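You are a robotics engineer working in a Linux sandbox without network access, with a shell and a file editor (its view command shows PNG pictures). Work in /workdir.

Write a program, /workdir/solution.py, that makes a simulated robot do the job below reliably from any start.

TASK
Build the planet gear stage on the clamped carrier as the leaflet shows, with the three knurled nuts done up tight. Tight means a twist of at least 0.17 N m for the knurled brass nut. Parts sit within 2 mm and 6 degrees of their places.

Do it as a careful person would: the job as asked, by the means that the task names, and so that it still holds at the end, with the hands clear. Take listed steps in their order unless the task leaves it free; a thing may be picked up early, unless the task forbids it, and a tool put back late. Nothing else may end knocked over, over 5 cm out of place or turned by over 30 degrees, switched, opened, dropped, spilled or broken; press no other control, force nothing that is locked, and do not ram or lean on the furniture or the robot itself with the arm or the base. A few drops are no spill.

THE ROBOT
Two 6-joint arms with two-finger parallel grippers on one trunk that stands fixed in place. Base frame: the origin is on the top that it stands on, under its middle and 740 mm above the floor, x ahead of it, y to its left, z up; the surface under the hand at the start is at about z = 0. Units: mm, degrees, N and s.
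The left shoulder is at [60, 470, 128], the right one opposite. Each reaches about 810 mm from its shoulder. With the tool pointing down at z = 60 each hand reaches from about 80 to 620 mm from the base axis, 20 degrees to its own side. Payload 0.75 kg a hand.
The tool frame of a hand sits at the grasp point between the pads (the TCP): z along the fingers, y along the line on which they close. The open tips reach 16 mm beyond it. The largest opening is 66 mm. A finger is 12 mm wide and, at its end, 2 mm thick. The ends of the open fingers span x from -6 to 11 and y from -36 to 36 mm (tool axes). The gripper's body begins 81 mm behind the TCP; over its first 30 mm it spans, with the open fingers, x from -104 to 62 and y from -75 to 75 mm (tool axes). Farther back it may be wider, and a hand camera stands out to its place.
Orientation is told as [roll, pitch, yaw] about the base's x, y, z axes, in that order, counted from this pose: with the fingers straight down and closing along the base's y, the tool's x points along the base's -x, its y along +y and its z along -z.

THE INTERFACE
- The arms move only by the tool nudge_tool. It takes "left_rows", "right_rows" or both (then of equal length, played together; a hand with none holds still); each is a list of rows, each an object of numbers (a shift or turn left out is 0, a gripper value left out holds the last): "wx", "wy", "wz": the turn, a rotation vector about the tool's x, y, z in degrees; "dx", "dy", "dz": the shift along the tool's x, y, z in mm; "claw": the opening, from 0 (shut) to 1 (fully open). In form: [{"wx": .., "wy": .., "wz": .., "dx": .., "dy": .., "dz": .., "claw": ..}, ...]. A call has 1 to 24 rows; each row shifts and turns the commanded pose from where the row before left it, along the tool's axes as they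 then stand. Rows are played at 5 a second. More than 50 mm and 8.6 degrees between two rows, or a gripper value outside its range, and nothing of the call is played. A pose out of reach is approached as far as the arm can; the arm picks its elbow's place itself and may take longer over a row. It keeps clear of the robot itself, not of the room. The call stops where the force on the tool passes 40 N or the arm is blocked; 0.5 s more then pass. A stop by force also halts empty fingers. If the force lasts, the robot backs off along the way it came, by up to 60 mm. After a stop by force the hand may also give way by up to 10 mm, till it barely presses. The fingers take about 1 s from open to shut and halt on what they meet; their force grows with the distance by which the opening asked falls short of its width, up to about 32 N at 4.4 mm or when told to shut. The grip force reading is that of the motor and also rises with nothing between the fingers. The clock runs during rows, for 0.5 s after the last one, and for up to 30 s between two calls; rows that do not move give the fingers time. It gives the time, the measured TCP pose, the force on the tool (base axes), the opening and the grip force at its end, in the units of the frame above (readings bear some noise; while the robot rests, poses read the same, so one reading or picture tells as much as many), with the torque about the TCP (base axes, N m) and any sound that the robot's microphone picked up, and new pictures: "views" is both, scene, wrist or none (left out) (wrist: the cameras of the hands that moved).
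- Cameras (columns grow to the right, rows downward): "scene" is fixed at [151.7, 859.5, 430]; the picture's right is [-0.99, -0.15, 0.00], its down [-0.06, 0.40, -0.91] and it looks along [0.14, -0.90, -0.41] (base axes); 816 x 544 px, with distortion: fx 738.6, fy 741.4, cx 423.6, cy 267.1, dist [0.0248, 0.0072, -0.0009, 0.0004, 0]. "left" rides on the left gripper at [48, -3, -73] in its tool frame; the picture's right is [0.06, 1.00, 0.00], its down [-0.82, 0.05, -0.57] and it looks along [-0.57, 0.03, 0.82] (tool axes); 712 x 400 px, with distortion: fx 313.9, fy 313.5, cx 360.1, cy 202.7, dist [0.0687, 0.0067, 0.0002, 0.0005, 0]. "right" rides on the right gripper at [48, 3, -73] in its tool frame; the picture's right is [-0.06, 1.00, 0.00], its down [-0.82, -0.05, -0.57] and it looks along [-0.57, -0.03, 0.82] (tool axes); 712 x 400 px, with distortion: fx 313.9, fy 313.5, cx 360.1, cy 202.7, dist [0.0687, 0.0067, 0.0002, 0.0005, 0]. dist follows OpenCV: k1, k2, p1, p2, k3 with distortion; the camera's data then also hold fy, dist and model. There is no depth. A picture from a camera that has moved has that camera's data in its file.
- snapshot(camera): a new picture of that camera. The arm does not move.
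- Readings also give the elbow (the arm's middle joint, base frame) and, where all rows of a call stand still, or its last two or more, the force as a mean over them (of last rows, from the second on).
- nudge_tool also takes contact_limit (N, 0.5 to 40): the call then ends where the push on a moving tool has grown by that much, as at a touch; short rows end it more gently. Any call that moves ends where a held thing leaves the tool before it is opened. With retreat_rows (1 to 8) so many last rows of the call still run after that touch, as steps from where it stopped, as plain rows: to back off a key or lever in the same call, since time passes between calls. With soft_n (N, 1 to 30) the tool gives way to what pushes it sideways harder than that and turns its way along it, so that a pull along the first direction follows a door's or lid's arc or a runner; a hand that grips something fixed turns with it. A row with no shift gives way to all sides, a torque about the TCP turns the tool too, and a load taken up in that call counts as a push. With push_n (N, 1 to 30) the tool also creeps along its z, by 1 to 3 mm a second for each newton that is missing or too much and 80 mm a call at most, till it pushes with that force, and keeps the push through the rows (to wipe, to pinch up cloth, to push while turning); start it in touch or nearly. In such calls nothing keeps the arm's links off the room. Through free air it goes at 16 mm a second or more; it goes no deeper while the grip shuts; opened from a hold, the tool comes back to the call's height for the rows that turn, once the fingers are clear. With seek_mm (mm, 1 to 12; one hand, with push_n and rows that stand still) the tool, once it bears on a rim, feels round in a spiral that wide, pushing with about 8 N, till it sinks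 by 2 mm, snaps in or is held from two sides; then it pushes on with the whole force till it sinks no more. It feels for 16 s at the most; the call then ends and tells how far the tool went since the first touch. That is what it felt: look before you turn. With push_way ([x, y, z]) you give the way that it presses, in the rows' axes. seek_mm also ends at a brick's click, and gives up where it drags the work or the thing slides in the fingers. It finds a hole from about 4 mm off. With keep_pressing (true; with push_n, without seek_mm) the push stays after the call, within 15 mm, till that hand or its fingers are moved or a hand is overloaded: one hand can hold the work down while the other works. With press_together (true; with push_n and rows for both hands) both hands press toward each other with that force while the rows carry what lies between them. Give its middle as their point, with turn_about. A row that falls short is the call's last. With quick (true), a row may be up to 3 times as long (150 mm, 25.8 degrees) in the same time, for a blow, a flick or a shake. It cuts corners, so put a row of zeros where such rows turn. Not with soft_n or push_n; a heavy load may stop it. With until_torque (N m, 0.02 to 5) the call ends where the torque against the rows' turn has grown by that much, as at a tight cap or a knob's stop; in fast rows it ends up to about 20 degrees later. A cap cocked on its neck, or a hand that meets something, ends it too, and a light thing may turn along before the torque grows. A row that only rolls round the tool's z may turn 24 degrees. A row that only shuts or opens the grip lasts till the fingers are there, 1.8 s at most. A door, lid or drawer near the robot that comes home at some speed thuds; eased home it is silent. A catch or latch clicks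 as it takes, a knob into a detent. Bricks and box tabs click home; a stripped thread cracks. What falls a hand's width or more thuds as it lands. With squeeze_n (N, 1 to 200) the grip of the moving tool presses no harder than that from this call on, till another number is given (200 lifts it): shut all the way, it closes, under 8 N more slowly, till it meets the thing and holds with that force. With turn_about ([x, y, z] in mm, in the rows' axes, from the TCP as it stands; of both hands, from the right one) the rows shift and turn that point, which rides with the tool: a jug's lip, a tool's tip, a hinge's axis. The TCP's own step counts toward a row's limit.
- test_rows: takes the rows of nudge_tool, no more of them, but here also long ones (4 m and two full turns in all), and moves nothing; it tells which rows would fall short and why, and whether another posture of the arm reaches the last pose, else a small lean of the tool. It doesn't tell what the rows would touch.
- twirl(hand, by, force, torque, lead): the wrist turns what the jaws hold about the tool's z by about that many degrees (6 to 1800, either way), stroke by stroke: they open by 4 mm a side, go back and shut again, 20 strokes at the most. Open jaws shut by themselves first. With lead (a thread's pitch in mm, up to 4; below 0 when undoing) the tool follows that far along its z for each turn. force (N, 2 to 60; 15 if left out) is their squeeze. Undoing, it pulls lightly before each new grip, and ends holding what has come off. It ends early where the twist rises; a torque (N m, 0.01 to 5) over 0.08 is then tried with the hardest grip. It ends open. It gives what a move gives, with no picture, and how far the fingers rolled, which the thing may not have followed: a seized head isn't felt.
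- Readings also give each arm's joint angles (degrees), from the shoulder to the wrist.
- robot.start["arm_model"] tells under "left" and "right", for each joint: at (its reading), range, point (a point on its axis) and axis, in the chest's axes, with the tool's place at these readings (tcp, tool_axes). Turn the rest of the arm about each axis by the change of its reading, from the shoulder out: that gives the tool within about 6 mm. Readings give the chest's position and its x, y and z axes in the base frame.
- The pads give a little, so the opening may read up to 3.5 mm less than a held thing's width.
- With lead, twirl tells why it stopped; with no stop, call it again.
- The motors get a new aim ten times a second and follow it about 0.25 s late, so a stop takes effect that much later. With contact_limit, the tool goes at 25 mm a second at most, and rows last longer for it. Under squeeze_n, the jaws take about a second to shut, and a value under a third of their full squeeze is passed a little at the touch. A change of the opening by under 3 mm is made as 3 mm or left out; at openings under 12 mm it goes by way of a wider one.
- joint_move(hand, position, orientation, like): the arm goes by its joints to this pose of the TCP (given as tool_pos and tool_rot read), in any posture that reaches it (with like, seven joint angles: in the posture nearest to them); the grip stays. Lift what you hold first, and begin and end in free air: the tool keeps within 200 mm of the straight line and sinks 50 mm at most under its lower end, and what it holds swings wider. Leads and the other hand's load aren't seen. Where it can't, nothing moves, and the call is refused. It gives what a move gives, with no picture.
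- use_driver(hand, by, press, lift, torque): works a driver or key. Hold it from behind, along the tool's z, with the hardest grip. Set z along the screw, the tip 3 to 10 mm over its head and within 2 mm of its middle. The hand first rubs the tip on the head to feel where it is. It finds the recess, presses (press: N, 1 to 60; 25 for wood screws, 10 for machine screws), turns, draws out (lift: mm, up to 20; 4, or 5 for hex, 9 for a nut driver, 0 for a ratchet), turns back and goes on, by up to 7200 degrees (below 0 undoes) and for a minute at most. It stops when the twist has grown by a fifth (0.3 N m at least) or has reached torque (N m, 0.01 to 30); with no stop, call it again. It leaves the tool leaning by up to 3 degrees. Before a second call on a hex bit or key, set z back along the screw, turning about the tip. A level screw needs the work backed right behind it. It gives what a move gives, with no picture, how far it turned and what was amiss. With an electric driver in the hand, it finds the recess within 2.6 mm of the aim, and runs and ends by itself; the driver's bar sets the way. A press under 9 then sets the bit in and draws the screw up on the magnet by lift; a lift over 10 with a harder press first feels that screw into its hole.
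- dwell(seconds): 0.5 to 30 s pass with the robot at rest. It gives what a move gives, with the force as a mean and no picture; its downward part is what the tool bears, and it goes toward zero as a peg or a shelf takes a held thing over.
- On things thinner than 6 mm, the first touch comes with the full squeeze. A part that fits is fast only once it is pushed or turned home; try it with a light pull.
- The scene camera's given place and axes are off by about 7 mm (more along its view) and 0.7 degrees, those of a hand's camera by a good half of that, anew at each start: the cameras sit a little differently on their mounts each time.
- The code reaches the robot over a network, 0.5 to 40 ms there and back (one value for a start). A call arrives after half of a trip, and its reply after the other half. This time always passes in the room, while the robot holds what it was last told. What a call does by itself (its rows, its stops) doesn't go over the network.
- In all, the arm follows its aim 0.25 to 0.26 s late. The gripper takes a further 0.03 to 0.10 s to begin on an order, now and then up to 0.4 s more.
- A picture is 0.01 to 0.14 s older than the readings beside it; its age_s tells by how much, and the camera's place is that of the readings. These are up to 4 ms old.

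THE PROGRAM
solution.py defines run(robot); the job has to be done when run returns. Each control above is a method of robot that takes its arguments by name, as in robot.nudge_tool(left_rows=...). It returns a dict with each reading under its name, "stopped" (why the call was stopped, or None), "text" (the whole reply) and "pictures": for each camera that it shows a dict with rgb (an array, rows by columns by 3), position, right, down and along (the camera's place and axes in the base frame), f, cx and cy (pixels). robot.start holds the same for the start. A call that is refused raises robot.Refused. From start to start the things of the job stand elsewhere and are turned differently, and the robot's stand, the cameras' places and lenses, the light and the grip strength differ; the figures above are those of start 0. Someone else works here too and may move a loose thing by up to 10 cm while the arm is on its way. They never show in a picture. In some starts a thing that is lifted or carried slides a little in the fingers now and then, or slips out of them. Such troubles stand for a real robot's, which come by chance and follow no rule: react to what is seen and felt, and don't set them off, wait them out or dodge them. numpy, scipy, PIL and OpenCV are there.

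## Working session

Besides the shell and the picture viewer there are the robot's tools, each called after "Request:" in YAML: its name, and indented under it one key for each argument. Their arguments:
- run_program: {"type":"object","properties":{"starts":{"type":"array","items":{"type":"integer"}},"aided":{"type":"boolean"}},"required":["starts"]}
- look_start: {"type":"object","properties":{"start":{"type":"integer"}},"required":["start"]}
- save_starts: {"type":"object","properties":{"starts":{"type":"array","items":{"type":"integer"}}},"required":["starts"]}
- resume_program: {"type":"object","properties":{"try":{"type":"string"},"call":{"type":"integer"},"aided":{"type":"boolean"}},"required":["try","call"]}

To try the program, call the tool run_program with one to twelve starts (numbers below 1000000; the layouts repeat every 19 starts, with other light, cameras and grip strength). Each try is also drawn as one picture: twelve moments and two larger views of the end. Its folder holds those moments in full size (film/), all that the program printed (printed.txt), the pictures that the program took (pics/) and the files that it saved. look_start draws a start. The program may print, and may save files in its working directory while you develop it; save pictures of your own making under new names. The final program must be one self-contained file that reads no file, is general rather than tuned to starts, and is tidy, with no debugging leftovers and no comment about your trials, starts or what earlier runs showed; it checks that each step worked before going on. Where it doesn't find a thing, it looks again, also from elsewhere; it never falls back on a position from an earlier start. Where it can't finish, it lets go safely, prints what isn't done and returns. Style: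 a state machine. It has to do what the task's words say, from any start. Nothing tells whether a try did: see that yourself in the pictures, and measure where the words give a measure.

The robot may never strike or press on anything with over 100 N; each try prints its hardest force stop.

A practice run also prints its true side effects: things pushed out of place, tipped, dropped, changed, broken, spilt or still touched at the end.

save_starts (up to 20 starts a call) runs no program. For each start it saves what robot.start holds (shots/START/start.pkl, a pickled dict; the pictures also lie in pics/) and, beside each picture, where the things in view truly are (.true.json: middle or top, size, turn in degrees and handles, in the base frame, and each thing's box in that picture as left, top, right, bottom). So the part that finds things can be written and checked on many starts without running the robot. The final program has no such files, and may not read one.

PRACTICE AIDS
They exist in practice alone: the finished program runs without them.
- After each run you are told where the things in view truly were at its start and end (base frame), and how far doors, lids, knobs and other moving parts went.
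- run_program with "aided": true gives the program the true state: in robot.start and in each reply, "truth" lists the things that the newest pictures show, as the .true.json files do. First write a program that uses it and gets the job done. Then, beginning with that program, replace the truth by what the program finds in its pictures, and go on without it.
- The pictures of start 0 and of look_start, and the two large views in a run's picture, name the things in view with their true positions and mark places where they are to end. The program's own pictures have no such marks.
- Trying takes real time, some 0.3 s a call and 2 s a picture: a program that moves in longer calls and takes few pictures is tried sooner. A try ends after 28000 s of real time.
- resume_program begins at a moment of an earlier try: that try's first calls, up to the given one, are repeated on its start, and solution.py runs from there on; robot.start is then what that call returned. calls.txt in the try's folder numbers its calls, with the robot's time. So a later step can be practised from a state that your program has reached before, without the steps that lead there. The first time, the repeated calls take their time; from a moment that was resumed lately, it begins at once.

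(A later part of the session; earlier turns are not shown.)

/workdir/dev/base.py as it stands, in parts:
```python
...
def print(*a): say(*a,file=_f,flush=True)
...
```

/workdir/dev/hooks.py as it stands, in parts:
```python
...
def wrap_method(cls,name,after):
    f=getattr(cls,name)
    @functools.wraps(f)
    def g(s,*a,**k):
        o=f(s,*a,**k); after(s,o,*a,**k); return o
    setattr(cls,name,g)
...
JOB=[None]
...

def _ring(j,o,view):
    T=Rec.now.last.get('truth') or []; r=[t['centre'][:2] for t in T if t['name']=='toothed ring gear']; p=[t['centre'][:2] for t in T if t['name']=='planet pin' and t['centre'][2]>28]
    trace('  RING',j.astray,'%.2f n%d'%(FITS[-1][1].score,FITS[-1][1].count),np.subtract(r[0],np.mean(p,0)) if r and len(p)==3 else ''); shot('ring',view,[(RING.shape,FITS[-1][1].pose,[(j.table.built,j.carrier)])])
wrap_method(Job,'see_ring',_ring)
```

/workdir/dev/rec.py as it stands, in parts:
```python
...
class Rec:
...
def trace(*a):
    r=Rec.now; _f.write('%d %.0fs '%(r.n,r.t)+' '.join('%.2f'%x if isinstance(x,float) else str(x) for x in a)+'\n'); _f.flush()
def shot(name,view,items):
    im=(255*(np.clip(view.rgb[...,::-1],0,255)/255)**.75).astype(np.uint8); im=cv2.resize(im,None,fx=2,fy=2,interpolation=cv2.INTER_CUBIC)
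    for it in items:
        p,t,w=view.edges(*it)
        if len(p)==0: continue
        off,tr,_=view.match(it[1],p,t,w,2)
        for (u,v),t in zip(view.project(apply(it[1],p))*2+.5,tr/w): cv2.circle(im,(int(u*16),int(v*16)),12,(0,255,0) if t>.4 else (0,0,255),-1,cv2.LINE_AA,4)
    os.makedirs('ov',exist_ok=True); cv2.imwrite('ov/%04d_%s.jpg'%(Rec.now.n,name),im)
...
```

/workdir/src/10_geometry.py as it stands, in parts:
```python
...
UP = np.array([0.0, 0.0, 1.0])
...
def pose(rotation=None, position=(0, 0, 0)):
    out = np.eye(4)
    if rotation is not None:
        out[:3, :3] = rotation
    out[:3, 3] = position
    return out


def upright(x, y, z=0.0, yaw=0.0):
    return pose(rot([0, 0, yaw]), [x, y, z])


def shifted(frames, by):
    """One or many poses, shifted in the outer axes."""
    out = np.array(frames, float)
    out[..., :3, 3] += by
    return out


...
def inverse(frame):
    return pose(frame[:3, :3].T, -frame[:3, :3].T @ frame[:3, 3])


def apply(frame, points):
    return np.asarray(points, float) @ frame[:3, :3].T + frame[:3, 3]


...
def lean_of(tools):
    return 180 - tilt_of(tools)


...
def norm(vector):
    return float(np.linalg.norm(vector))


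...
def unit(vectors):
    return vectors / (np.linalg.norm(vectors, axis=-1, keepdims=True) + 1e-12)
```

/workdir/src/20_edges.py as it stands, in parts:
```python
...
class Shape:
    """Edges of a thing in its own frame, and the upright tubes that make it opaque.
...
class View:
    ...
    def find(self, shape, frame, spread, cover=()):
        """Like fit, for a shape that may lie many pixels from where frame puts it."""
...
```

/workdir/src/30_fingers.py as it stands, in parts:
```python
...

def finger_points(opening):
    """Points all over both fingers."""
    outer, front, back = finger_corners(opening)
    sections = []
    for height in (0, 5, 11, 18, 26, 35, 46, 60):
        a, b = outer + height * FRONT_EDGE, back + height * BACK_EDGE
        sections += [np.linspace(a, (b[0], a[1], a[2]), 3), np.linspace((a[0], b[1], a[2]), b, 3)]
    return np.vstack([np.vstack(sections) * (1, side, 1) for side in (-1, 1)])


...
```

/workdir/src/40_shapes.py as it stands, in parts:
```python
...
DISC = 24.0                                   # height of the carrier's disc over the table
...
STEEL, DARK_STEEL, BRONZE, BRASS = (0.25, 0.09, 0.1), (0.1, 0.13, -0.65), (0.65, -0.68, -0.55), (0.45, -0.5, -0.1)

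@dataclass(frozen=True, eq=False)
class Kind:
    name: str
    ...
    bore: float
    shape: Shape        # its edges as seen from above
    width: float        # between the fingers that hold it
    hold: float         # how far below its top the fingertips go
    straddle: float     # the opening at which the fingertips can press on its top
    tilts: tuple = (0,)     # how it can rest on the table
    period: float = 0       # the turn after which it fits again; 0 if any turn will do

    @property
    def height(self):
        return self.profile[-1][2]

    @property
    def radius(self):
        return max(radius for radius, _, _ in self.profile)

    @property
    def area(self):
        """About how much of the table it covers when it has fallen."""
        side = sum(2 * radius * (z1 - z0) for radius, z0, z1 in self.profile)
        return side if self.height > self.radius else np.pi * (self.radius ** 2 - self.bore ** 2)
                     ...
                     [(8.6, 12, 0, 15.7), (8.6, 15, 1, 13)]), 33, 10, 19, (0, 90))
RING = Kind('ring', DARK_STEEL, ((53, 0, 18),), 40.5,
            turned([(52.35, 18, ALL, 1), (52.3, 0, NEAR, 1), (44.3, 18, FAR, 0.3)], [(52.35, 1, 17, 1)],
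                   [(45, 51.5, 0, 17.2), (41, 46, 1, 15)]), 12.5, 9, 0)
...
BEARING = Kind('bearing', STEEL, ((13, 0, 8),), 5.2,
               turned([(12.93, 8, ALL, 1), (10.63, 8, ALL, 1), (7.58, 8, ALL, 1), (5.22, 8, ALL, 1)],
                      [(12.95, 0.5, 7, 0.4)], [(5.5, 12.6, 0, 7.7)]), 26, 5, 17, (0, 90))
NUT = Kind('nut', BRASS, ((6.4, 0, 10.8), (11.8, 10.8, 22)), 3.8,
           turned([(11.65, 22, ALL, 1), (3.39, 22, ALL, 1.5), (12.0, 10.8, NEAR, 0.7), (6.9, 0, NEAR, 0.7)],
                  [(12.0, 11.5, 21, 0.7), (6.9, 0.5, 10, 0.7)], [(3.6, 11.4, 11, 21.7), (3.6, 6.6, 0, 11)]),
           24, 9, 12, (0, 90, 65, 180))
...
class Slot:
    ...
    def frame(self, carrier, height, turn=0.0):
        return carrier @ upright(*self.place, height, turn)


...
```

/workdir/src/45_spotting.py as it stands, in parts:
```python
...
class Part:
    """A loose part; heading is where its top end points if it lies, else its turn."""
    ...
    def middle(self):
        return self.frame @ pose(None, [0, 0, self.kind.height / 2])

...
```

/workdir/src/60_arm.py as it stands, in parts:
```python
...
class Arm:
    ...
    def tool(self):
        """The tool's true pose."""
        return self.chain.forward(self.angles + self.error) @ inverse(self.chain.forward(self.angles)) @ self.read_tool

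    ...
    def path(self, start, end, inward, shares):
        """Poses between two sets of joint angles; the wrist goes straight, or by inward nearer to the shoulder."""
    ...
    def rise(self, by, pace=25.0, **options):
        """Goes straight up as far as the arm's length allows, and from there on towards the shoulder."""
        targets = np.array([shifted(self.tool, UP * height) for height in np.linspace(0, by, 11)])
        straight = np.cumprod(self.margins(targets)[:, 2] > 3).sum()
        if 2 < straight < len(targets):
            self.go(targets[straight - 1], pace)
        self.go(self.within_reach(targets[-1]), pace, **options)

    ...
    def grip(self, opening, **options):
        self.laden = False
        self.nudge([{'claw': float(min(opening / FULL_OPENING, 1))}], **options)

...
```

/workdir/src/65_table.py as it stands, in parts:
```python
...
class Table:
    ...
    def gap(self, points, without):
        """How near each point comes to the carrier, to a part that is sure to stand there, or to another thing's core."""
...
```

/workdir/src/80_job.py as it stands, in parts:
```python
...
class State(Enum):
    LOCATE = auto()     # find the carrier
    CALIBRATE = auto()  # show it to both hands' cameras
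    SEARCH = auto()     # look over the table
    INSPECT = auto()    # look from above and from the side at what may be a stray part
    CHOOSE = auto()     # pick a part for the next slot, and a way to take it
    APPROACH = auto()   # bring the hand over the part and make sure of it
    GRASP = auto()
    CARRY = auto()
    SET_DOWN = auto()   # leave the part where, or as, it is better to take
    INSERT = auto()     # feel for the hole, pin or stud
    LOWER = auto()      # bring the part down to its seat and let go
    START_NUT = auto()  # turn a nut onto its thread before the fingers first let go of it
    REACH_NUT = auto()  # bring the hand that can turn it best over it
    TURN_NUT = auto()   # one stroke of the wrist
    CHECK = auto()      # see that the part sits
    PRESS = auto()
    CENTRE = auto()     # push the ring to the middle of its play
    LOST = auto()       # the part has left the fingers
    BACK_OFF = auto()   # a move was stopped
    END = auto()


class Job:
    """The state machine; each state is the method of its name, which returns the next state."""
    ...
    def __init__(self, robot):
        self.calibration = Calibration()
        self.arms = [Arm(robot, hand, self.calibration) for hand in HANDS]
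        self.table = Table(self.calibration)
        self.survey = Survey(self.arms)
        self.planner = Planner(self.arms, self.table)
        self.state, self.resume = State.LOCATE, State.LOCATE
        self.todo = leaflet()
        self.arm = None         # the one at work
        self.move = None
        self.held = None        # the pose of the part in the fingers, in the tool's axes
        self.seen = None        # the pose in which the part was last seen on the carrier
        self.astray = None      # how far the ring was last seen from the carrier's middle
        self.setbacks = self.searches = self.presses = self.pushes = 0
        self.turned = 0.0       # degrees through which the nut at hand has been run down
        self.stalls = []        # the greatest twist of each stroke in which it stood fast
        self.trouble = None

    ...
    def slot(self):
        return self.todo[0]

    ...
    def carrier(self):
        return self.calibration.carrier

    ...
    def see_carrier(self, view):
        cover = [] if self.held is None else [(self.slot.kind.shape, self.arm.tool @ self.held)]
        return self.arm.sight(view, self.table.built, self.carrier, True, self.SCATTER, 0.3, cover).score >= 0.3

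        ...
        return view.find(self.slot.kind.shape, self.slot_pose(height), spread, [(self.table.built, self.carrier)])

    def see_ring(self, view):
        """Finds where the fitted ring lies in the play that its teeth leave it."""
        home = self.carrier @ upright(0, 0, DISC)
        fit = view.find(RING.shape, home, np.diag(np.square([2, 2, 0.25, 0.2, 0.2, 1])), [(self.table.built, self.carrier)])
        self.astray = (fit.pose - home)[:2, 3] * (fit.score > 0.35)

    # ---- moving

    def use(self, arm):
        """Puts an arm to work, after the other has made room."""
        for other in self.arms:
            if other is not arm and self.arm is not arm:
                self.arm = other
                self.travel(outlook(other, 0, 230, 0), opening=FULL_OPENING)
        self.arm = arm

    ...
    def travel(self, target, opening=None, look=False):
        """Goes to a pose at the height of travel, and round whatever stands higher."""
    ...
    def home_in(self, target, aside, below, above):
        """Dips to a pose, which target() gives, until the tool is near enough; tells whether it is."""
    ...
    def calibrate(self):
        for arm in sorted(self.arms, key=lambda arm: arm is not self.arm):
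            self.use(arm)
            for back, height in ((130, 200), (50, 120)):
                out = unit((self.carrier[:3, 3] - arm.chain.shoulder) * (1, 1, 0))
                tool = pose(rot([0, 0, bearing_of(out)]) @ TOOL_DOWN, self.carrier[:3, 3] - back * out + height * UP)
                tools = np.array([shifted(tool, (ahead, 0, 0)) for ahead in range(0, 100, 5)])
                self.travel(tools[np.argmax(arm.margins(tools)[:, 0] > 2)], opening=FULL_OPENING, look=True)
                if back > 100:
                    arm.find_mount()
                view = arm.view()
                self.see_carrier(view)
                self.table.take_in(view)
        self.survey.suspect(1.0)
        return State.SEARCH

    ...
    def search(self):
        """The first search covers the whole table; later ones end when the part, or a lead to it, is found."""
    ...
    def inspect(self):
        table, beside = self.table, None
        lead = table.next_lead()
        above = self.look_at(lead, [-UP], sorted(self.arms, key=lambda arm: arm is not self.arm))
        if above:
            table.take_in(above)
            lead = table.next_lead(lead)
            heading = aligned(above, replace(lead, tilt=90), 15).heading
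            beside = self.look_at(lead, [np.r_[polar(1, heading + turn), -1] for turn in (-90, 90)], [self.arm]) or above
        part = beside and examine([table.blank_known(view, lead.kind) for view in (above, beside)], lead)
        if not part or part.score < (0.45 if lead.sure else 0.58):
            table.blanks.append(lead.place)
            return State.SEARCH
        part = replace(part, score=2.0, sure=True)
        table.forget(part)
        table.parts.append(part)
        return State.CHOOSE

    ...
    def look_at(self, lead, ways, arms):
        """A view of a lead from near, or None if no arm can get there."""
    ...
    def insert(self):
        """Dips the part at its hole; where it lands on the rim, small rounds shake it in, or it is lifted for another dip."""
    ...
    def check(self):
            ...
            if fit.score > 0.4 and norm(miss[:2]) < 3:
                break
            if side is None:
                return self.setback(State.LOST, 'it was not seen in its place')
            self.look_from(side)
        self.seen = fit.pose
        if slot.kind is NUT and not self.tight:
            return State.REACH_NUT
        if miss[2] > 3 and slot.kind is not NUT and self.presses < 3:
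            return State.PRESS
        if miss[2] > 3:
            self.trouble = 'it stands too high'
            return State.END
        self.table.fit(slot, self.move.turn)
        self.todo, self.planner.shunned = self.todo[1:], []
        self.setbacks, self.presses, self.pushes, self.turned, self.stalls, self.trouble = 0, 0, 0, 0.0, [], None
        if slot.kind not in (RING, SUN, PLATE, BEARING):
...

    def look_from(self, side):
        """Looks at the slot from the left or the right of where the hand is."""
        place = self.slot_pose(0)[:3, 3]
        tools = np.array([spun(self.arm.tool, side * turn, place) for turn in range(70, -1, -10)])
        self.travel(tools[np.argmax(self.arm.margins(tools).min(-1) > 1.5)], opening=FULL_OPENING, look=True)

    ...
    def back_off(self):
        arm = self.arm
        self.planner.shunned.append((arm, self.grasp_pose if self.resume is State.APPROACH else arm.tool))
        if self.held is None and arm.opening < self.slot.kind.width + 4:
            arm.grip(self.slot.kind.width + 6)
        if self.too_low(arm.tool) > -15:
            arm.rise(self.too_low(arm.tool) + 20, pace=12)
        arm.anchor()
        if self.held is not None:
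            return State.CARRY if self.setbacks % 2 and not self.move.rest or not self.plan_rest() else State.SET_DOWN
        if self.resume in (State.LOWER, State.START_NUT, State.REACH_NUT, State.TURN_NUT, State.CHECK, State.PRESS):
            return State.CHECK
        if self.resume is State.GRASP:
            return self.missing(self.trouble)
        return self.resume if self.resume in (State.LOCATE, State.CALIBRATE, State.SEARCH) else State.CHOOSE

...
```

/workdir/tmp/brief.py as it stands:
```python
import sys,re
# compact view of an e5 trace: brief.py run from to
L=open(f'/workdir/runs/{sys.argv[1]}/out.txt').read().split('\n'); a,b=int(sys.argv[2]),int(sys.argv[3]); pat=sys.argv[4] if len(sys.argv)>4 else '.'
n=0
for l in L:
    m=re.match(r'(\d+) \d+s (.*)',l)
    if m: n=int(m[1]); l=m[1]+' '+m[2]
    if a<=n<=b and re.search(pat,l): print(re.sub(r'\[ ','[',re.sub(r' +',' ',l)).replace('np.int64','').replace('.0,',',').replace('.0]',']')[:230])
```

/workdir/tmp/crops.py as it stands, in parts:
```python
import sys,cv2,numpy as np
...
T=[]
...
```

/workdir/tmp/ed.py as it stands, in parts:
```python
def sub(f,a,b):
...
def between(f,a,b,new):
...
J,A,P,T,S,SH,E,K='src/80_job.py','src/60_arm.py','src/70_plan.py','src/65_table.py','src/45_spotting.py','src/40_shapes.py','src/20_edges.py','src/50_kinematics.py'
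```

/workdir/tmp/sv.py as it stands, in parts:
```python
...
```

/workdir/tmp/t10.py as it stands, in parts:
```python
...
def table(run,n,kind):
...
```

View /workdir/tmp/a.png

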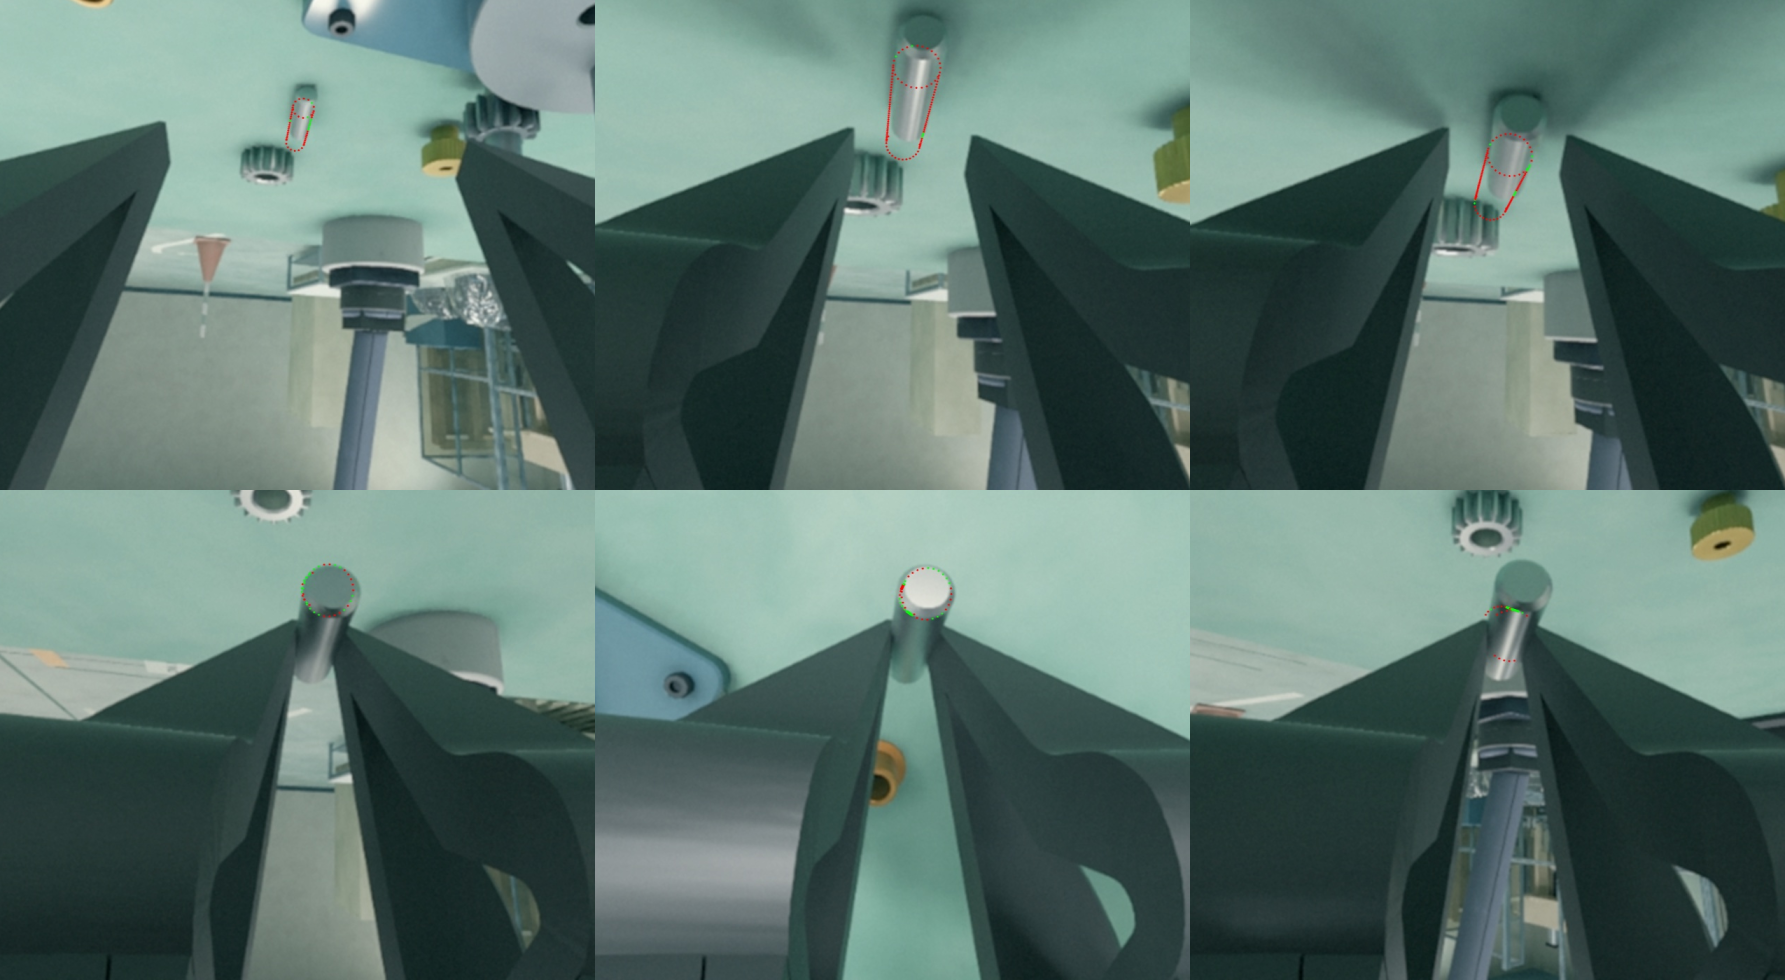

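```bash
cd /workdir && cat > tmp/sl.py <<'E'
import re,glob
names='pin pin pin bush bush bush planet planet planet ring sun plate bearing nut nut nut'.split()
for f in sorted(glob.glob('runs/*/out.txt')):
    st=None; o=[]
    for l in open(f):
        m=re.search(r'STATE (\w+) (\d+)',l)
        if m: st=(m[1],names[min(int(m[2]),15)])
        if 'slipped from' in l and st: o.append(f"{st[1]}:{st[0][:5]}:{l.split()[0]}:z{re.findall(r'[-0-9.]+',l)[-1]}")
    if o: print(f[5:-8],' '.join(o))
E
python tmp/sl.py; cat tmp/ex.sh; cat tmp/vw.py tmp/ex.py 2>/dev/null | cut -c1-240; cat dev/drops2.py | cut -c1-240
```

```text
018_start114 planet:CARRY:40:z135.8 ring:CARRY:61:z110.8 sun:CARRY:87:z111. bearing:CARRY:124:z153.8
018_start117 planet:CARRY:37:z126. planet:SET_D:49:z72.7 ring:CARRY:91:z104.4 ring:SET_D:104:z62.4 sun:CARRY:128:z102.5 bearing:CARRY:164:z148.5 nut:CARRY:203:z125.7 nut:CARRY:226:z118.5 nut:CARRY:254:z123.9
018_start121 planet:CARRY:37:z141.1 planet:SET_D:54:z75.5 ring:CARRY:76:z124.2 sun:CARRY:100:z109.5 bearing:CARRY:136:z152.7 nut:CARRY:158:z130.4 nut:CARRY:180:z122.7 nut:CARRY:215:z111.9 nut:SET_D:231:z66.7 nut:SET_D:242:z57.5
018_start123 planet:CARRY:35:z127.5 ring:CARRY:60:z108.6 sun:CARRY:85:z123.7 plate:CARRY:107:z115.2 bearing:CARRY:130:z157.2
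019_start114 sun:CARRY:42:z136.2 plate:CARRY:98:z112.4 plate:CARRY:107:z105.7 bearing:CARRY:173:z122.4 nut:CARRY:250:z153.7 nut:SET_D:261:z157.5 nut:CARRY:308:z157.4 nut:CARRY:365:z155.2 nut:CARRY:407:z119.2 nut:CARRY:428:z119.2
019_start117 sun:CARRY:38:z121. plate:CARRY:124:z114.5 plate:CARRY:137:z118.1 plate:CARRY:166:z122.3 bearing:CARRY:187:z125.8 bearing:CARRY:227:z125.7 nut:CARRY:279:z149.8 nut:CARRY:322:z154. nut:CARRY:397:z102.7 nut:CARRY:417:z119.3
019_start121 sun:CARRY:37:z140.2 sun:CARRY:62:z137.9 sun:CARRY:90:z139.1 plate:CARRY:158:z126.5 plate:CARRY:182:z125.5 plate:CARRY:221:z124.6 bearing:CARRY:277:z96.2 bearing:CARRY:305:z122.6 bearing:CARRY:314:z117.4 nut:CARRY:378:z155.5 nut:CARRY:427:z111.2 nut:CARRY:450:z120.6
019_start123 sun:CARRY:35:z131.4 plate:CARRY:106:z116.6 plate:CARRY:128:z117. bearing:CARRY:190:z126.7 bearing:CARRY:229:z127.2 bearing:CARRY:268:z124.6 nut:CARRY:307:z159.7 nut:CARRY:369:z124.1 nut:CARRY:390:z111.9
020_start116 planet:CARRY:39:z136.7 planet:CARRY:125:z135.9 ring:SET_D:137:z86.2 ring:CARRY:153:z100.1 sun:CARRY:225:z126.9 sun:CARRY:266:z104.2 plate:CARRY:410:z154.9 plate:CARRY:468:z154.4 bearing:CARRY:526:z91.2 nut:CARRY:537:z101. nut:CARRY:665:z102.8 nut:CARRY:676:z124.8
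020_start119 planet:CARRY:36:z140.2 planet:CARRY:81:z138.3 ring:CARRY:118:z124.1 ring:CARRY:132:z94.6 sun:CARRY:146:z96.7 plate:CARRY:200:z157.3 plate:GRASP:236:z63.7 plate:CARRY:265:z154.1 bearing:CARRY:378:z114.2 nut:CARRY:407:z112.3 nut:CARRY:432:z119. nut:CARRY:456:z96.7
021_start135 plate:GRASP:236:z98.1
021_start141 planet:GRASP:121:z93.9 plate:GRASP:235:z123.3
024_start143 ring:GRASP:172:z110.6 ring:GRASP:181:z109. sun:GRASP:214:z156.9
024_start145 ring:GRASP:171:z113.9 ring:GRASP:181:z112.2 ring:CARRY:191:z122.2
024_start146 pin:GRASP:208:z112.4 planet:GRASP:354:z120.8
cd /workdir/tmp; (OMP_NUM_THREADS=1 python mkex.py 0 > ex0.txt 2>&1 &  OMP_NUM_THREADS=1 python mkex.py 1 > ex1.txt 2>&1; wait); sort ex0.txt ex1.txt > ex.txt
from sv import *
def vw(run,n):
    e=pickle.load(open(f'/workdir/runs/{run}/vw/{n:04d}.pkl','rb'))
    v=View({**e['pic'],'rgb':cv2.imdecode(e['png'],1)}); v.camera=e['camera']; blank_fingers(v,e['tool'],e['opening']); v.e=e
    return v
def maskpic(v):
    im=v.rgb[...,::-1].copy(); m=im*0.5; m[v.marked]=(255,255,255); m[v.warm]=(0,0,255); m[~v.free]=0
    return np.hstack([im,m]).astype(np.uint8)

ORDER=(0,3,13,10,6,12,9,11)
CYCLES={'pin':2,'bush':2,'planet':1,'sun':2,'bearing':1,'nut':2,'ring':1,'plate':1}
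def prepare(job):
    if len(job.todo)==16: job.todo=[job.todo[i] for i in ORDER]; job.dropped={}; job.hidden=[]; job.drop_at=None
    global RNG; RNG=np.random.default_rng(int(abs(job.arms[0].angles).sum()*100))
_cred=Table.credible
Table.credible=lambda t,kind:[p for p in _cred(t,kind) if not any(k is kind and not p.tilt and norm(p.place-x)<15 for k,x in JOB[0].hidden) or t.__dict__.get('losing')]
_lose=Table.lose
def _l2(t,kind): t.losing=True; _lose(t,kind); t.losing=False
Table.lose=_l2
_grip=Arm.grip
def _g2(a,opening,**k):
    _grip(a,opening,**k); j=JOB[0]; kind=j.slot.kind
    j.drop_at=None
    if j.state is State.GRASP and opening==0 and not j.move.part.tilt and not j.move.part.level and j.dropped.get(kind.name,0)<CYCLES[kind.name]:
        j.drop_at=Rec.now.t+RNG.uniform(1.5,6)
Arm.grip=_g2
_nu=Arm.nudge
def _n2(a,rows,look=False,**k):
    j=JOB[0]
    if j and j.drop_at and a.laden:
        i=max(int((j.drop_at-Rec.now.t)/.2),0)
        if i<len(rows):
            kind=j.slot.kind; j.drop_at=None
            if kind.name not in j.dropped: j.hidden+=[(kind,p.place.copy()) for p in j.table.credible(kind) if p.score>.3 and not p.tilt]
            j.dropped[kind.name]=j.dropped.get(kind.name,0)+1; j.setbacks=0; j.planner.shunned=[]
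            rows=[dict(r) for r in rows[:i+3]]; rows[i]['claw']=float(min((a.opening+9)/66,1)); a.laden=False
            _nu(a,rows); a.resync(); trace('DROPPED',kind.name,a.tool[:3,3]); raise Slipped()
    return _nu(a,rows,look,**k)
Arm.nudge=_n2
_carry=Job.carry
def _c2(j):
    if j.drop_at: return _carry(j)
    trace('RECOVERED ALL',j.slot.kind.name)
    if j.plan_rest(): j.set_down()
    return _next(j)
Job.carry=_c2
def _ins(j):
    j.drop_at=None; j.arm.rise(30); trace('NO DROP'); return _c2(j)
Job.insert=_ins
def _next(j):
    if j.held is not None: j.let_go(40)
    j.todo=j.todo[1:]; j.setbacks=0; j.table.lose(None); j.planner.shunned=[]; j.drop_at=None; return State.CHOOSE
_sb=Job.setback
def _sb2(j,state,trouble):
    o=_sb(j,state,trouble)
    if j.setbacks>13: trace('GAVE UP',j.slot.kind.name); return _next(j)
    return o
Job.setback=_sb2
```

```bash
cd /workdir && cp -r src old/src_v6 && cat tmp/ed.py && cat mk.sh && ls runs/024_start143/ck_* runs/024_start146/ck_* runs/024_start147/ck_* | sed 's/.*start//' | tr '\n' ' ' | fold -w 4000 | cut -c1-3000 | grep -oE '14[367]/ck_[45][0-9][0-9]' | tr '\n' ' '
```

```text
def sub(f,a,b):
    f='/workdir/'+f; s=open(f).read(); assert s.count(a)==1,(f,a,s.count(a)); open(f,'w').write(s.replace(a,b))
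def between(f,a,b,new):
    f='/workdir/'+f; s=open(f).read(); assert s.count(a)==1,(f,a,s.count(a)); i=s.index(a); j=s.index(b,i); open(f,'w').write(s[:i]+new+s[j:])
J,A,P,T,S,SH,E,K='src/80_job.py','src/60_arm.py','src/70_plan.py','src/65_table.py','src/45_spotting.py','src/40_shapes.py','src/20_edges.py','src/50_kinematics.py'
#!/bin/sh
# usage: mk.sh devfile...  (dev build) 
cd /workdir && cat src/[0-9]*.py "$@" > solution.py && python -c "import ast;ast.parse(open('solution.py').read())"
143/ck_407 143/ck_410 143/ck_418 143/ck_421 143/ck_431 143/ck_434 143/ck_440 143/ck_445 143/ck_448 143/ck_456 143/ck_459 143/ck_466 143/ck_471 143/ck_474 143/ck_479 143/ck_491 143/ck_529 143/ck_536 143/ck_543 143/ck_554 143/ck_561 143/ck_567 143/ck_577 143/ck_584 143/ck_591 146/ck_400 146/ck_406 146/ck_414 146/ck_420 146/ck_427 146/ck_428 146/ck_434 146/ck_442 146/ck_453 146/ck_459 146/ck_465 146/ck_476 146/ck_482 146/ck_489 
```

```bash
cd /workdir && cat > tmp/e1.py <<'E'
from ed import *
sub(J,"    CENTRE = auto()     # push the ring to the middle of its play\n","    CENTRE = auto()     # see that the ring lies in the middle of its play\n    PUSH = auto()\n")
sub(J,"        self.astray = None      # how far the ring was last seen from the carrier's middle\n","")
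between(J,"    def see_ring(self, view):","    # ---- moving","")
between(J,"        if miss[2] > 3 and slot.kind is not NUT and self.presses < 3:","    def look_from(",'''        presses = 3 if miss[2] > (1.2 if slot.kind is BEARING else 3) else int(slot.kind is BEARING)
        if slot.kind is not NUT and self.presses < presses:
            return State.PRESS
        if miss[2] > 4.5:
            self.trouble = 'it stands too high'
            return State.END
        self.table.fit(slot, self.move.turn)
        self.todo, self.planner.shunned = self.todo[1:], []
        self.setbacks, self.presses, self.turned, self.stalls, self.trouble = 0, 0, 0.0, [], None
        return State.CENTRE if slot.kind is BEARING else State.CHOOSE

    def centre(self):
        """Looks from above where the ring lies in the play that its teeth leave it."""
        self.pushes += 1
        view = self.pushes < 6 and self.look_at(Part(RING, 0, self.carrier[:2, 3], level=DISC), [-UP], self.arms_in_turn)
        if not view or not self.see_carrier(view):
            return State.CHOOSE
        home = self.carrier @ upright(0, 0, DISC)
        fit = view.find(RING.shape, home, np.diag(np.square([2, 2, 0.5, 0.2, 0.2, 1])))
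        astray = (fit.pose - home)[:2, 3]
        if fit.score < 0.35 or norm(astray) < 1.1:
            return State.CHOOSE
        self.move = self.planner.push(astray, self.arm)
        return State.PUSH if np.isfinite(self.move.cost) else State.CHOOSE

    def push(self):
        """Opens the hand beside the ring, so that the back of a finger pushes it to the middle."""
        arm, hold = self.move.arm, self.move.hold
        self.use(arm)
        self.travel(shifted(self.carrier @ hold, 25 * UP), opening=14, look=True)
        self.see_carrier(arm.view())
        if self.home_in(lambda: self.carrier @ hold, 1.5, 2, 2) and self.see_carrier(arm.view()):
            arm.grip(opening_to_ring(inverse(self.carrier) @ arm.tool))
            arm.grip(14)
        arm.rise(50, pace=15)
        return State.CENTRE

''')
sub(J,"        above = self.look_at(lead, [-UP], sorted(self.arms, key=lambda arm: arm is not self.arm))","        above = self.look_at(lead, [-UP], self.arms_in_turn)")
sub(J,"        for arm in sorted(self.arms, key=lambda arm: arm is not self.arm):","        for arm in self.arms_in_turn:")
sub(J,"    def use(self, arm):",'''    @property
    def arms_in_turn(self):
        return sorted(self.arms, key=lambda arm: arm is not self.arm)

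    def use(self, arm):''')
sub(J,"        return self.resume if self.resume in (State.LOCATE,","        if self.resume in (State.CENTRE, State.PUSH):\n            return State.CENTRE\n        return self.resume if self.resume in (State.LOCATE,")
sub(P,"@dataclass\nclass Move:",'''def opening_to_ring(tool):
    """The opening at which the back of a finger meets the centred ring, for a tool beside it in the carrier's frame."""
    ring, openings = Shape(tubes=[(0, 0, 0, RING.radius, DISC, DISC + RING.height)]), np.arange(18, 46, 0.25)
    gaps = [ring.gap(apply(tool, finger_points(opening, np.arange(0, 20, 0.5)))).min() for opening in openings]
    return openings[np.argmin(np.abs(gaps))]


@dataclass
class Move:''')
F='src/30_fingers.py'
sub(F,'def finger_points(opening):\n    """Points all over both fingers."""','def finger_points(opening, heights=(0, 5, 11, 18, 26, 35, 46, 60)):\n    """Points round both fingers, so far behind their tips."""')
sub(F,"for height in (0, 5, 11, 18, 26, 35, 46, 60):","for height in heights:")
sub(SH,"RING = Kind('ring', DARK_STEEL, ((53, 0, 18),), 40.5,","RING = Kind('ring', DARK_STEEL, ((52.4, 0, 18),), 40.5,")
between('dev/hooks.py',"def _ring(j,o,view):","wrap_method(Job,'see_ring',_ring)",'''def _ring(j,o):
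    T=Rec.now.last.get('truth') or []; r=[t['centre'][:2] for t in T if t['name']=='toothed ring gear']; p=[t['centre'][:2] for t in T if t['name'] in('planet pin','sun gear shaft','carrier top plate','sun shaft bearing') and t['centre'][2]>28]
    f=FITS[-1][1]; trace('  RING',f.pose[:2,3]-j.carrier[:2,3],'%.2f n%d'%(f.score,f.count),np.subtract(r[0],np.mean(p,0)) if r and p else '',o.name); shot('ring',j.arm.view(),[(RING.shape,f.pose,[])])
_otr=opening_to_ring
def opening_to_ring(tool):
    o=_otr(tool); trace('  PUSHING to',o,'radius %.1f z %.1f lean %.0f'%(norm(tool[:2,3]),tool[2,3],lean_of(tool)),'from',unit((JOB[0].carrier[:3,:3]@tool[:3,3])[:2])); return o
''')
sub('dev/hooks.py',"wrap_method(Job,'see_ring',_ring)","wrap_method(Job,'centre',_ring)")
E
cd tmp && python e1.py && cd .. && cat > dev/tonut.py <<'E'
_ch=Job.choose
Job.choose=lambda j:State.END if j.slot.kind is NUT else _ch(j)
E
./mk.sh dev/rec.py dev/hooks.py dev/tonut.py && ls runs/024_start147/ck_* | grep -oE 'ck_(39|40)[0-9]' | tr '\n' ' '; echo "024_start143 567" > dev/resume.txt
```

```text
ck_394 ck_401 ck_409 
```

Request:
resume_program:
  try: "024_start143"
  call: 567
  aided: true

```text
start 143: the program ran to its end; ended at 1848 s after 20 calls; force stops 1, the hardest at 40 N; side effects: none; picture: runs/025_start143/film.png
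truly, at the start (base frame, mm): planet pin middle [417.0, 367.0, 20.0], turned 136.0 degrees; flanged bronze bush middle [437.0, 91.0, 10.0], turned -134.0 degrees; planet gear middle [340.0, 140.0, 8.0], turned -32.0 degrees; planet pin middle [355.0, 196.0, 20.0], turned -33.0 degrees; flanged bronze bush middle [448.0, -28.0, 10.0], turned -167.0 degrees; planet gear middle [261.0, 215.0, 8.0], turned -43.0 degrees; planet pin middle [179.0, 131.0, 20.0], turned 108.0 degrees; flanged bronze bush middle [181.0, 352.0, 10.0], turned -139.0 degrees; planet gear middle [491.0, 166.0, 8.0], turned 22.0 degrees; toothed ring gear middle [181.0, -158.0, 9.0], turned 171.0 degrees; sun gear shaft middle [402.0, -197.0, 27.0], turned -44.0 degrees; carrier top plate middle [409.0, -446.0, 9.0], turned 53.0 degrees; sun shaft bearing middle [399.0, -325.0, 4.0], turned 94.0 degrees; knurled brass nut middle [496.0, -137.0, 11.0], turned 176.0 degrees; knurled brass nut middle [446.0, -348.0, 11.0], turned 21.0 degrees; knurled brass nut middle [287.0, -264.0, 11.0], turned 34.0 degrees
truly, at the end (base frame, mm): flanged bronze bush middle [362.0, -25.0, 34.0], turned -111.0 degrees; planet gear middle [362.0, -26.0, 34.0], turned -98.0 degrees; planet pin middle [362.0, -25.0, 32.0], turned -101.0 degrees; planet gear middle [322.0, -1.0, 34.0], turned -26.0 degrees; planet gear middle [322.0, -49.0, 34.0], turned -16.0 degrees; toothed ring gear middle [334.0, -24.0, 33.0], turned -136.0 degrees; sun gear shaft middle [335.0, -25.0, 41.0], turned -3.0 degrees; carrier top plate middle [335.0, -25.0, 53.0], turned 150.0 degrees; sun shaft bearing middle [335.0, -25.0, 58.0], turned 97.0 degrees; knurled brass nut middle [496.0, -137.0, 11.0], turned 176.0 degrees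; knurled brass nut middle [446.0, -348.0, 11.0], turned 21.0 degrees; knurled brass nut middle [287.0, -264.0, 11.0], turned 34.0 degrees; safety goggles middle [655.0, 425.0, 37.0], turned -105.0 degrees
Not done: nut, nut, nut. Stopped at the nut, as None.
66 1848
```

```bash
cd /workdir && python tmp/brief.py 025_start143 0 1000 | cut -c1-200
```

```text
567 STATE CHECK 12
568 see car 0.45 n601 [0.1 -0.1 0.1 -0. ] 
568 placed 0.76 n143 [0.7 0. 2.7 -0. 1.3 0. ] TRUE [335. -25.] [58, 68] t3 y94.0
568 placed 0.76 n144 [0.4 0. 3.5 0. 1.9 0. ] TRUE [335. -25.] [58, 68] t3 y94.0
568 STATE PRESS 12
570 dip r [-0.5 0.9 0.4] F [1. -0.5 4.2]
571 dip [-1.1 -0.1 -0.2] F [2.8 5.5 10.8]
572 dip [-1. 1. 9.7] F [-0.4 1.2 18.4]
573 dip [-2.5 -0. -5.4] F [-6.1 -7.6 -2.1]
573 STATE CHECK 12
574 see car 0.46 n612 [-0.1 -0.1 -0.1 -0. ] 
574 placed 0.88 n138 [0.1 -0. -0.6 0.2 0.1 0. ] TRUE [335. -25.] [54, 62] t0 y97.0
574 placed 0.86 n140 [-0.2 0. 0. 0.3 0.5 -0. ] TRUE [335. -25.] [54, 62] t0 y97.0
574 STATE CENTRE 13
575 see car 0.50 n829 [0.2 -0.1 -0.2 0. ] 
575 RING [-0.7 1. ] 0.76 n229 [-1.2 1.2] PUSH
575 STATE PUSH 13
577 see car 0.49 n653 [-0. 0. 0. 0.] 
578 dip r [1.4 -1.5 -1.5] F [1.8 1.6 3.7]
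579 dip r [-0. 0.4 -0.6] F [1.1 1.2 3.6]
580 see car 0.50 n402 [-0.2 0.1 0.1 -0. ] 
580 PUSHING to 26.75 radius 71.1 z 50.2 lean 0 from [-0.6 0.8]
581 grip 27 -> 26.9
582 grip 14 -> 13.8
583 STATE CENTRE 13
585 see car 0.50 n833 [0.2 -0.1 -0.1 0. ] 
585 RING [-0.7 0.8] 0.71 n233 [-1.2 1.2] CHOOSE
585 STATE CHOOSE 13
587 END 3 None
```

```bash
cd /workdir && cat > dev/pushes.py <<'E'
EXTRA=[2,4,6,8,5,5,5,5,5,5]
_o2=opening_to_ring
def opening_to_ring(tool):
    e=EXTRA.pop(0); trace('  EXTRA',e); return _o2(tool)+e
_cen=Job.centre
def _c3(j):
    j.pushes=0; o=_cen(j)
    if not EXTRA: return State.END
    f=FITS[-1][1]; j.move=j.planner.push(f.pose[:2,3]-j.carrier[:2,3],j.arm); return State.PUSH
Job.centre=_c3
E
./mk.sh dev/rec.py dev/hooks.py dev/tonut.py dev/pushes.py
```

```text
(no output)
```

Request:
resume_program:
  try: "024_start143"
  call: 567
  aided: true

```text
start 143: the program ran to its end; ended at 2004 s after 100 calls; force stops 0; side effects: none; picture: runs/026_start143/film.png
truly, at the start (base frame, mm): planet pin middle [417.0, 367.0, 20.0], turned 136.0 degrees; flanged bronze bush middle [437.0, 91.0, 10.0], turned -134.0 degrees; planet gear middle [340.0, 140.0, 8.0], turned -32.0 degrees; planet pin middle [355.0, 196.0, 20.0], turned -33.0 degrees; flanged bronze bush middle [448.0, -28.0, 10.0], turned -167.0 degrees; planet gear middle [261.0, 215.0, 8.0], turned -43.0 degrees; planet pin middle [179.0, 131.0, 20.0], turned 108.0 degrees; flanged bronze bush middle [181.0, 352.0, 10.0], turned -139.0 degrees; planet gear middle [491.0, 166.0, 8.0], turned 22.0 degrees; toothed ring gear middle [181.0, -158.0, 9.0], turned 171.0 degrees; sun gear shaft middle [402.0, -197.0, 27.0], turned -44.0 degrees; carrier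 top plate middle [409.0, -446.0, 9.0], turned 53.0 degrees; sun shaft bearing middle [399.0, -325.0, 4.0], turned 94.0 degrees; knurled brass nut middle [496.0, -137.0, 11.0], turned 176.0 degrees; knurled brass nut middle [446.0, -348.0, 11.0], turned 21.0 degrees; knurled brass nut middle [287.0, -264.0, 11.0], turned 34.0 degrees
truly, at the end (base frame, mm): planet gear middle [362.0, -26.0, 34.0], turned -99.0 degrees; planet gear middle [322.0, -1.0, 34.0], turned -25.0 degrees; toothed ring gear middle [334.0, -25.0, 33.0], turned -136.0 degrees; sun gear shaft middle [335.0, -25.0, 41.0], turned -3.0 degrees; carrier top plate middle [335.0, -25.0, 53.0], turned 150.0 degrees; sun shaft bearing middle [335.0, -25.0, 58.0], turned 94.0 degrees; knurled brass nut middle [496.0, -137.0, 11.0], turned 176.0 degrees; knurled brass nut middle [446.0, -348.0, 11.0], turned 21.0 degrees; knurled brass nut middle [287.0, -264.0, 11.0], turned 34.0 degrees; safety goggles middle [655.0, 425.0, 37.0], turned -105.0 degrees
Not done: nut, nut, nut. Stopped at the nut, as None.
272 2004
```

```bash
cd /workdir; python tmp/brief.py 026_start143 0 1000 'RING|PUSHING|EXTRA|SETB' | cut -c1-200
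```

```text
575 RING [-0.7 1. ] 0.71 n235 [-1.2 1.2] PUSH
579 EXTRA 2
579 PUSHING to 26.50 radius 71.0 z 50.3 lean 0 from [-0.6 0.8]
584 RING [-0.6 0.3] 0.71 n236 [-1.2 1.2] CHOOSE
588 EXTRA 4
588 PUSHING to 28.00 radius 71.0 z 51.5 lean 0 from [-0.8 0.5]
593 RING [-0.5 0.4] 0.73 n231 [-1.2 1.2] CHOOSE
597 EXTRA 6
597 PUSHING to 27.25 radius 71.1 z 50.9 lean 0 from [-0.8 0.5]
602 RING [-0.5 0.4] 0.72 n238 [-1.2 0.2] CHOOSE
606 EXTRA 8
606 PUSHING to 30.00 radius 71.8 z 52.1 lean 0 from [-0.8 0.5]
611 RING [-0.5 0.4] 0.69 n238 [-1.2 0.2] CHOOSE
615 EXTRA 5
615 PUSHING to 28.50 radius 71.1 z 52.0 lean 0 from [-0.7 0.7]
620 RING [-0.5 0.2] 0.73 n231 [-1.2 0.2] CHOOSE
624 EXTRA 5
624 PUSHING to 25.25 radius 69.8 z 51.1 lean 0 from [-0.9 0.4]
629 RING [-0.4 0.3] 0.70 n238 [-1.2 0.2] CHOOSE
633 EXTRA 5
633 PUSHING to 27.50 radius 70.8 z 51.8 lean 0 from [-0.8 0.5]
638 RING [-0.5 0.2] 0.72 n230 [-1.2 0.2] CHOOSE
642 EXTRA 5
642 PUSHING to 29.50 radius 71.5 z 52.2 lean 0 from [-0.9 0.4]
647 RING [-0.4 0.3] 0.70 n238 [-1.2 0.2] CHOOSE
651 EXTRA 5
651 PUSHING to 26.25 radius 70.4 z 51.2 lean 0 from [-0.8 0.5]
656 RING [-0.4 0.2] 0.69 n238 [-1.2 0.2] CHOOSE
660 EXTRA 5
660 PUSHING to 28.75 radius 71.3 z 51.9 lean 0 from [-0.8 0.5]
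665 RING [-0.4 0.2] 0.69 n237 [-1.2 0.2] CHOOSE
```

```bash
cd /workdir && python - <<'E'
import sys; sys.path.insert(0,'tmp')
from ed import *
sub(P,'''    """The opening at which the back of a finger meets the centred ring, for a tool beside it in the carrier's frame."""''','''    """The opening at which the back of a finger bears on the centred ring, for a tool beside it in the carrier's frame."""''')
sub(P,"    return openings[np.argmin(np.abs(gaps))]","    return openings[np.argmax(np.less(gaps, -1))]")
E
cat tmp/mkex.py | cut -c1-330; cat tmp/sv.py tmp/ck.py | cut -c1-200; wc -l tmp/ex.txt; cut -c1-150 tmp/ex.txt | head -30
```

```text
from t10 import *
def cases():
    for run in sorted(os.path.basename(d) for d in glob.glob('/workdir/runs/02*')):
        if not os.path.exists(f'/workdir/runs/{run}/vw'): continue
        L=open(f'/workdir/runs/{run}/out.txt').read().split('\n'); fs=sorted(int(f[-8:-4]) for f in glob.glob(f'/workdir/runs/{run}/vw/*.pkl'))
        for l in L:
            m=re.match(r'(\d+) \d+s (STATE INSPECT|  EXAMINED (\w+))',l)
            if m and not m[3]: c=int(m[1])
            elif m and m[3]!='plate': n=int(m[1]); yield run,c,fs[fs.index(n)-1],n,m[3]
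    seen=set()
    for r in ('114','117','121','123'):
        run='019_start'+r
        for a,b,name,lo in pairs(run):
            key=(r,name,tuple(np.round(vw(run,a).e['part'][2]/15)))
            if key not in seen: seen.add(key); yield run,lo,a,b,name
def case(run,c,a,b,name):
    k=K[name]; V=[vw(run,a),vw(run,b)]
    if run<'020':
        t=table(run,c,None)
        for p in t.parts: p.sure=False
        t.lose(k); last=Part(k,0,V[0].e['part'][2])
    else:
        t=ck(run,c).table; last=t.next_lead(); last.sure=False
    t.take_in(V[0]); lead=t.next_lead(last)
    T=[x for v in V for x in v.e['truth'] if NAMES.get(x['name'])==name and norm(x['centre'][:2]-lead.place)<30]
    return t,V,lead,T
if __name__=='__main__':
    part=int(sys.argv[1])
    for i,c in enumerate(cases()):
        if i%2!=part: continue
        t,V,lead,T=case(*c); k=lead.kind; W=[t.blank_known(v,k) for v in V]
        O=[examine(W,replace(lead,kind=replace(k,tilts=k.tilts))) ]
        p=O[0]
        print(k.name,'T%3.0f'%T[0]['tilt'] if T else 'F   ','%.2f'%p.score,'t%d l%d'%(p.tilt,p.level),'lead %.2f'%lead.score,'S'*lead.sure,c[0][2]+c[0][-3:],c[3],(p.middle[:3,3]-T[0]['centre']).round() if T else '')
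from lib import *
import pickle,glob
NAMES={'planet pin':'pin','flanged bronze bush':'bush','planet gear':'planet','toothed ring gear':'ring','sun gear shaft':'sun','carrier top plate':'plate','sun shaft bearing':'bearing','knurled brass
RUNS=sorted(glob.glob('/workdir/runs/01[23]_*'))
def views(d):
    D=pickle.load(open(d+'/views.pkl','rb')); T={}
    for e in D:
        for t in e['truth'] or []:
            if t['name'] in NAMES: T[NAMES[t['name']],round(t['centre'][0]/4),round(t['centre'][1]/4)]=t
    T=[(k[0],np.array(t['centre']),t) for k,t in T.items()]
    for e in D:
        v=View({**e['pic'],'rgb':cv2.imdecode(e['png'],1)}); v.camera=e['camera']; blank_fingers(v,e['tool'],e['opening']); v.e=e
        yield v,T
K={k.name:k for k in KINDS}
from vw import *
import os
_src=open('/workdir/dev/rec.py').read(); exec(_src[_src.index('class _P(pickle'):].replace("return globals()[p[1]] if p[0]=='c' else Rec.now if p[0]=='r'","return globals()[p[1]] if p[0]=='c' else Non
def ck(run,n):
    ns=sorted(int(f.split('_')[-1][:-4]) for f in glob.glob(f'/workdir/runs/{run}/ck_*.pkl')); m=max(x for x in ns if x<=n)
    return undump(f'/workdir/runs/{run}/ck_{m}.pkl')
def drops(run):
    import re
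    L=open(f'/workdir/runs/{run}/out.txt').read().split('\n'); out=[]
    for l in L:
        m=re.match(r'(\d+) \d+s (DROPPED (\w+)|GAVE UP|RECOV|STATE GRASP)',l)
        if m:
            if out and out[-1][2] is None: out[-1][2]=int(m[1])
            if m[3]: out.append([m[3],int(m[1]),None])
    return out
111 tmp/ex.txt
bearing F    0.22 t0 l0 lead 0.49  0116 606 
bearing F    0.32 t0 l0 lead 0.83  0116 629 
bearing F    0.39 t104 l11 lead 0.36  0116 633 
bearing F    0.40 t101 l11 lead 0.37  0116 598 
bearing F    0.42 t45 l0 lead 0.56  0116 602 
bearing F    0.43 t90 l10 lead 0.18  0116 623 
bearing F    0.44 t45 l12 lead 0.80  0116 639 
bearing F    0.47 t76 l0 lead 0.58  0116 610 
bearing F    0.50 t90 l0 lead 0.25  0116 552 
bearing F    0.52 t0 l0 lead 0.51  9123 397 
bearing F    0.54 t90 l0 lead 0.30  0116 548 
bearing F    0.57 t90 l10 lead 0.36  0116 613 
bearing F    0.70 t90 l0 lead 0.00  9123 421 
bearing T  0 0.81 t0 l0 lead 1.27 S 0119 414 [2. 3. 0.]
bearing T  0 0.85 t0 l0 lead 1.51 S 9121 455 [1. 1. 0.]
bearing T 90 0.73 t90 l0 lead 0.46  9123 395 [4. 1. 0.]
bush T  0 0.77 t0 l0 lead 1.61 S 9117 143 [ 1. -2. -0.]
bush T  0 0.79 t0 l0 lead 1.49 S 0116 208 [ 3.  4. -0.]
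bush T  0 0.80 t0 l0 lead 0.65 S 0119 124 [ 0.  3. -0.]
bush T  0 0.81 t0 l0 lead 0.56 S 0116 145 [ 0.  2. -0.]
bush T  0 0.84 t0 l0 lead 1.63 S 9117 130 [-1. -2. -0.]
bush T102 0.82 t101 l0 lead 1.43 S 0116 192 [3. 5. 0.]
bush T102 0.84 t101 l0 lead 0.98  9121 186 [ 3. -2.  0.]
bush T102 0.84 t101 l0 lead 1.39 S 9121 163 [ 3. -2.  0.]
bush T102 0.84 t101 l0 lead 1.45 S 9121 199 [ 3. -3.  0.]
bush T102 0.85 t101 l0 lead 0.85  0116 163 [-1.  5.  0.]
bush T102 0.86 t101 l0 lead 1.00  9121 230 [ 3. -4.  0.]
nut T  0 0.82 t0 l0 lead 1.53 S 0116 259 [4. 3. 0.]
nut T  0 0.88 t0 l0 lead 1.45 S 0119 179 [-2.  3.  0.]
nut T 64 0.86 t65 l0 lead 1.22 S 9121 324 [ 5. -2. -0.]
```

```bash
cd /workdir && rm -f tmp/a.png; python tmp/crops.py 024_start143:222,289,383,228,234,239,259,268,274,278,375,399; grep -E '^(sun|pin|planet) ' tmp/ex.txt | awk '{printf "%s %s %s %s|", $1,$2,$3,$4}' | fold -w 3000
```

```text
pin F 0.01 t66|pin F 0.02 t90|pin F 0.05 t83|pin F 0.07 t51|pin F 0.25 t121|pin F 0.30 t0|pin F 0.30 t45|pin F 0.33 t0|pin F 0.34 t0|pin F 0.36 t0|pin F 0.41 t90|pin F 0.42 t0|pin F 0.48 t90|pin F 0.53 t0|pin T 0 0.48|pin T 0 0.67|pin T 0 0.76|pin T 68 0.64|pin T 68 0.67|pin T 90 0.67|pin T 90 0.68|pin T 90 0.72|pin T 90 0.73|pin T 90 0.75|pin T 90 0.76|pin T 90 0.77|pin T 90 0.83|pin T180 0.73 t0|planet T 0 0.88|sun F 0.02 t104|sun F 0.05 t0|sun F 0.23 t0|sun F 0.30 t0|sun F 0.30 t0|sun F 0.31 t0|sun F 0.37 t135|sun F 0.38 t124|sun F 0.38 t83|sun F 0.39 t0|sun F 0.40 t76|sun F 0.40 t87|sun F 0.45 t96|sun F 0.47 t79|sun F 0.49 t135|sun F 0.53 t0|sun T 0 0.74|sun T 0 0.76|sun T 0 0.77|sun T 90 0.67|sun T 90 0.71|sun T 90 0.74|sun T 90 0.74|sun T 90 0.77|sun T 90 0.78|sun T 90 0.79|sun T 90 0.79|sun T 90 0.79|sun T 90 0.80|sun T 90 0.80|sun T 90 0.82|sun T 90 0.83|sun T 90 0.83|sun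 T108 0.67 t107|sun T108 0.70 t107|sun T108 0.71 t107|sun T108 0.74 t107|sun T108 0.76 t107|
```

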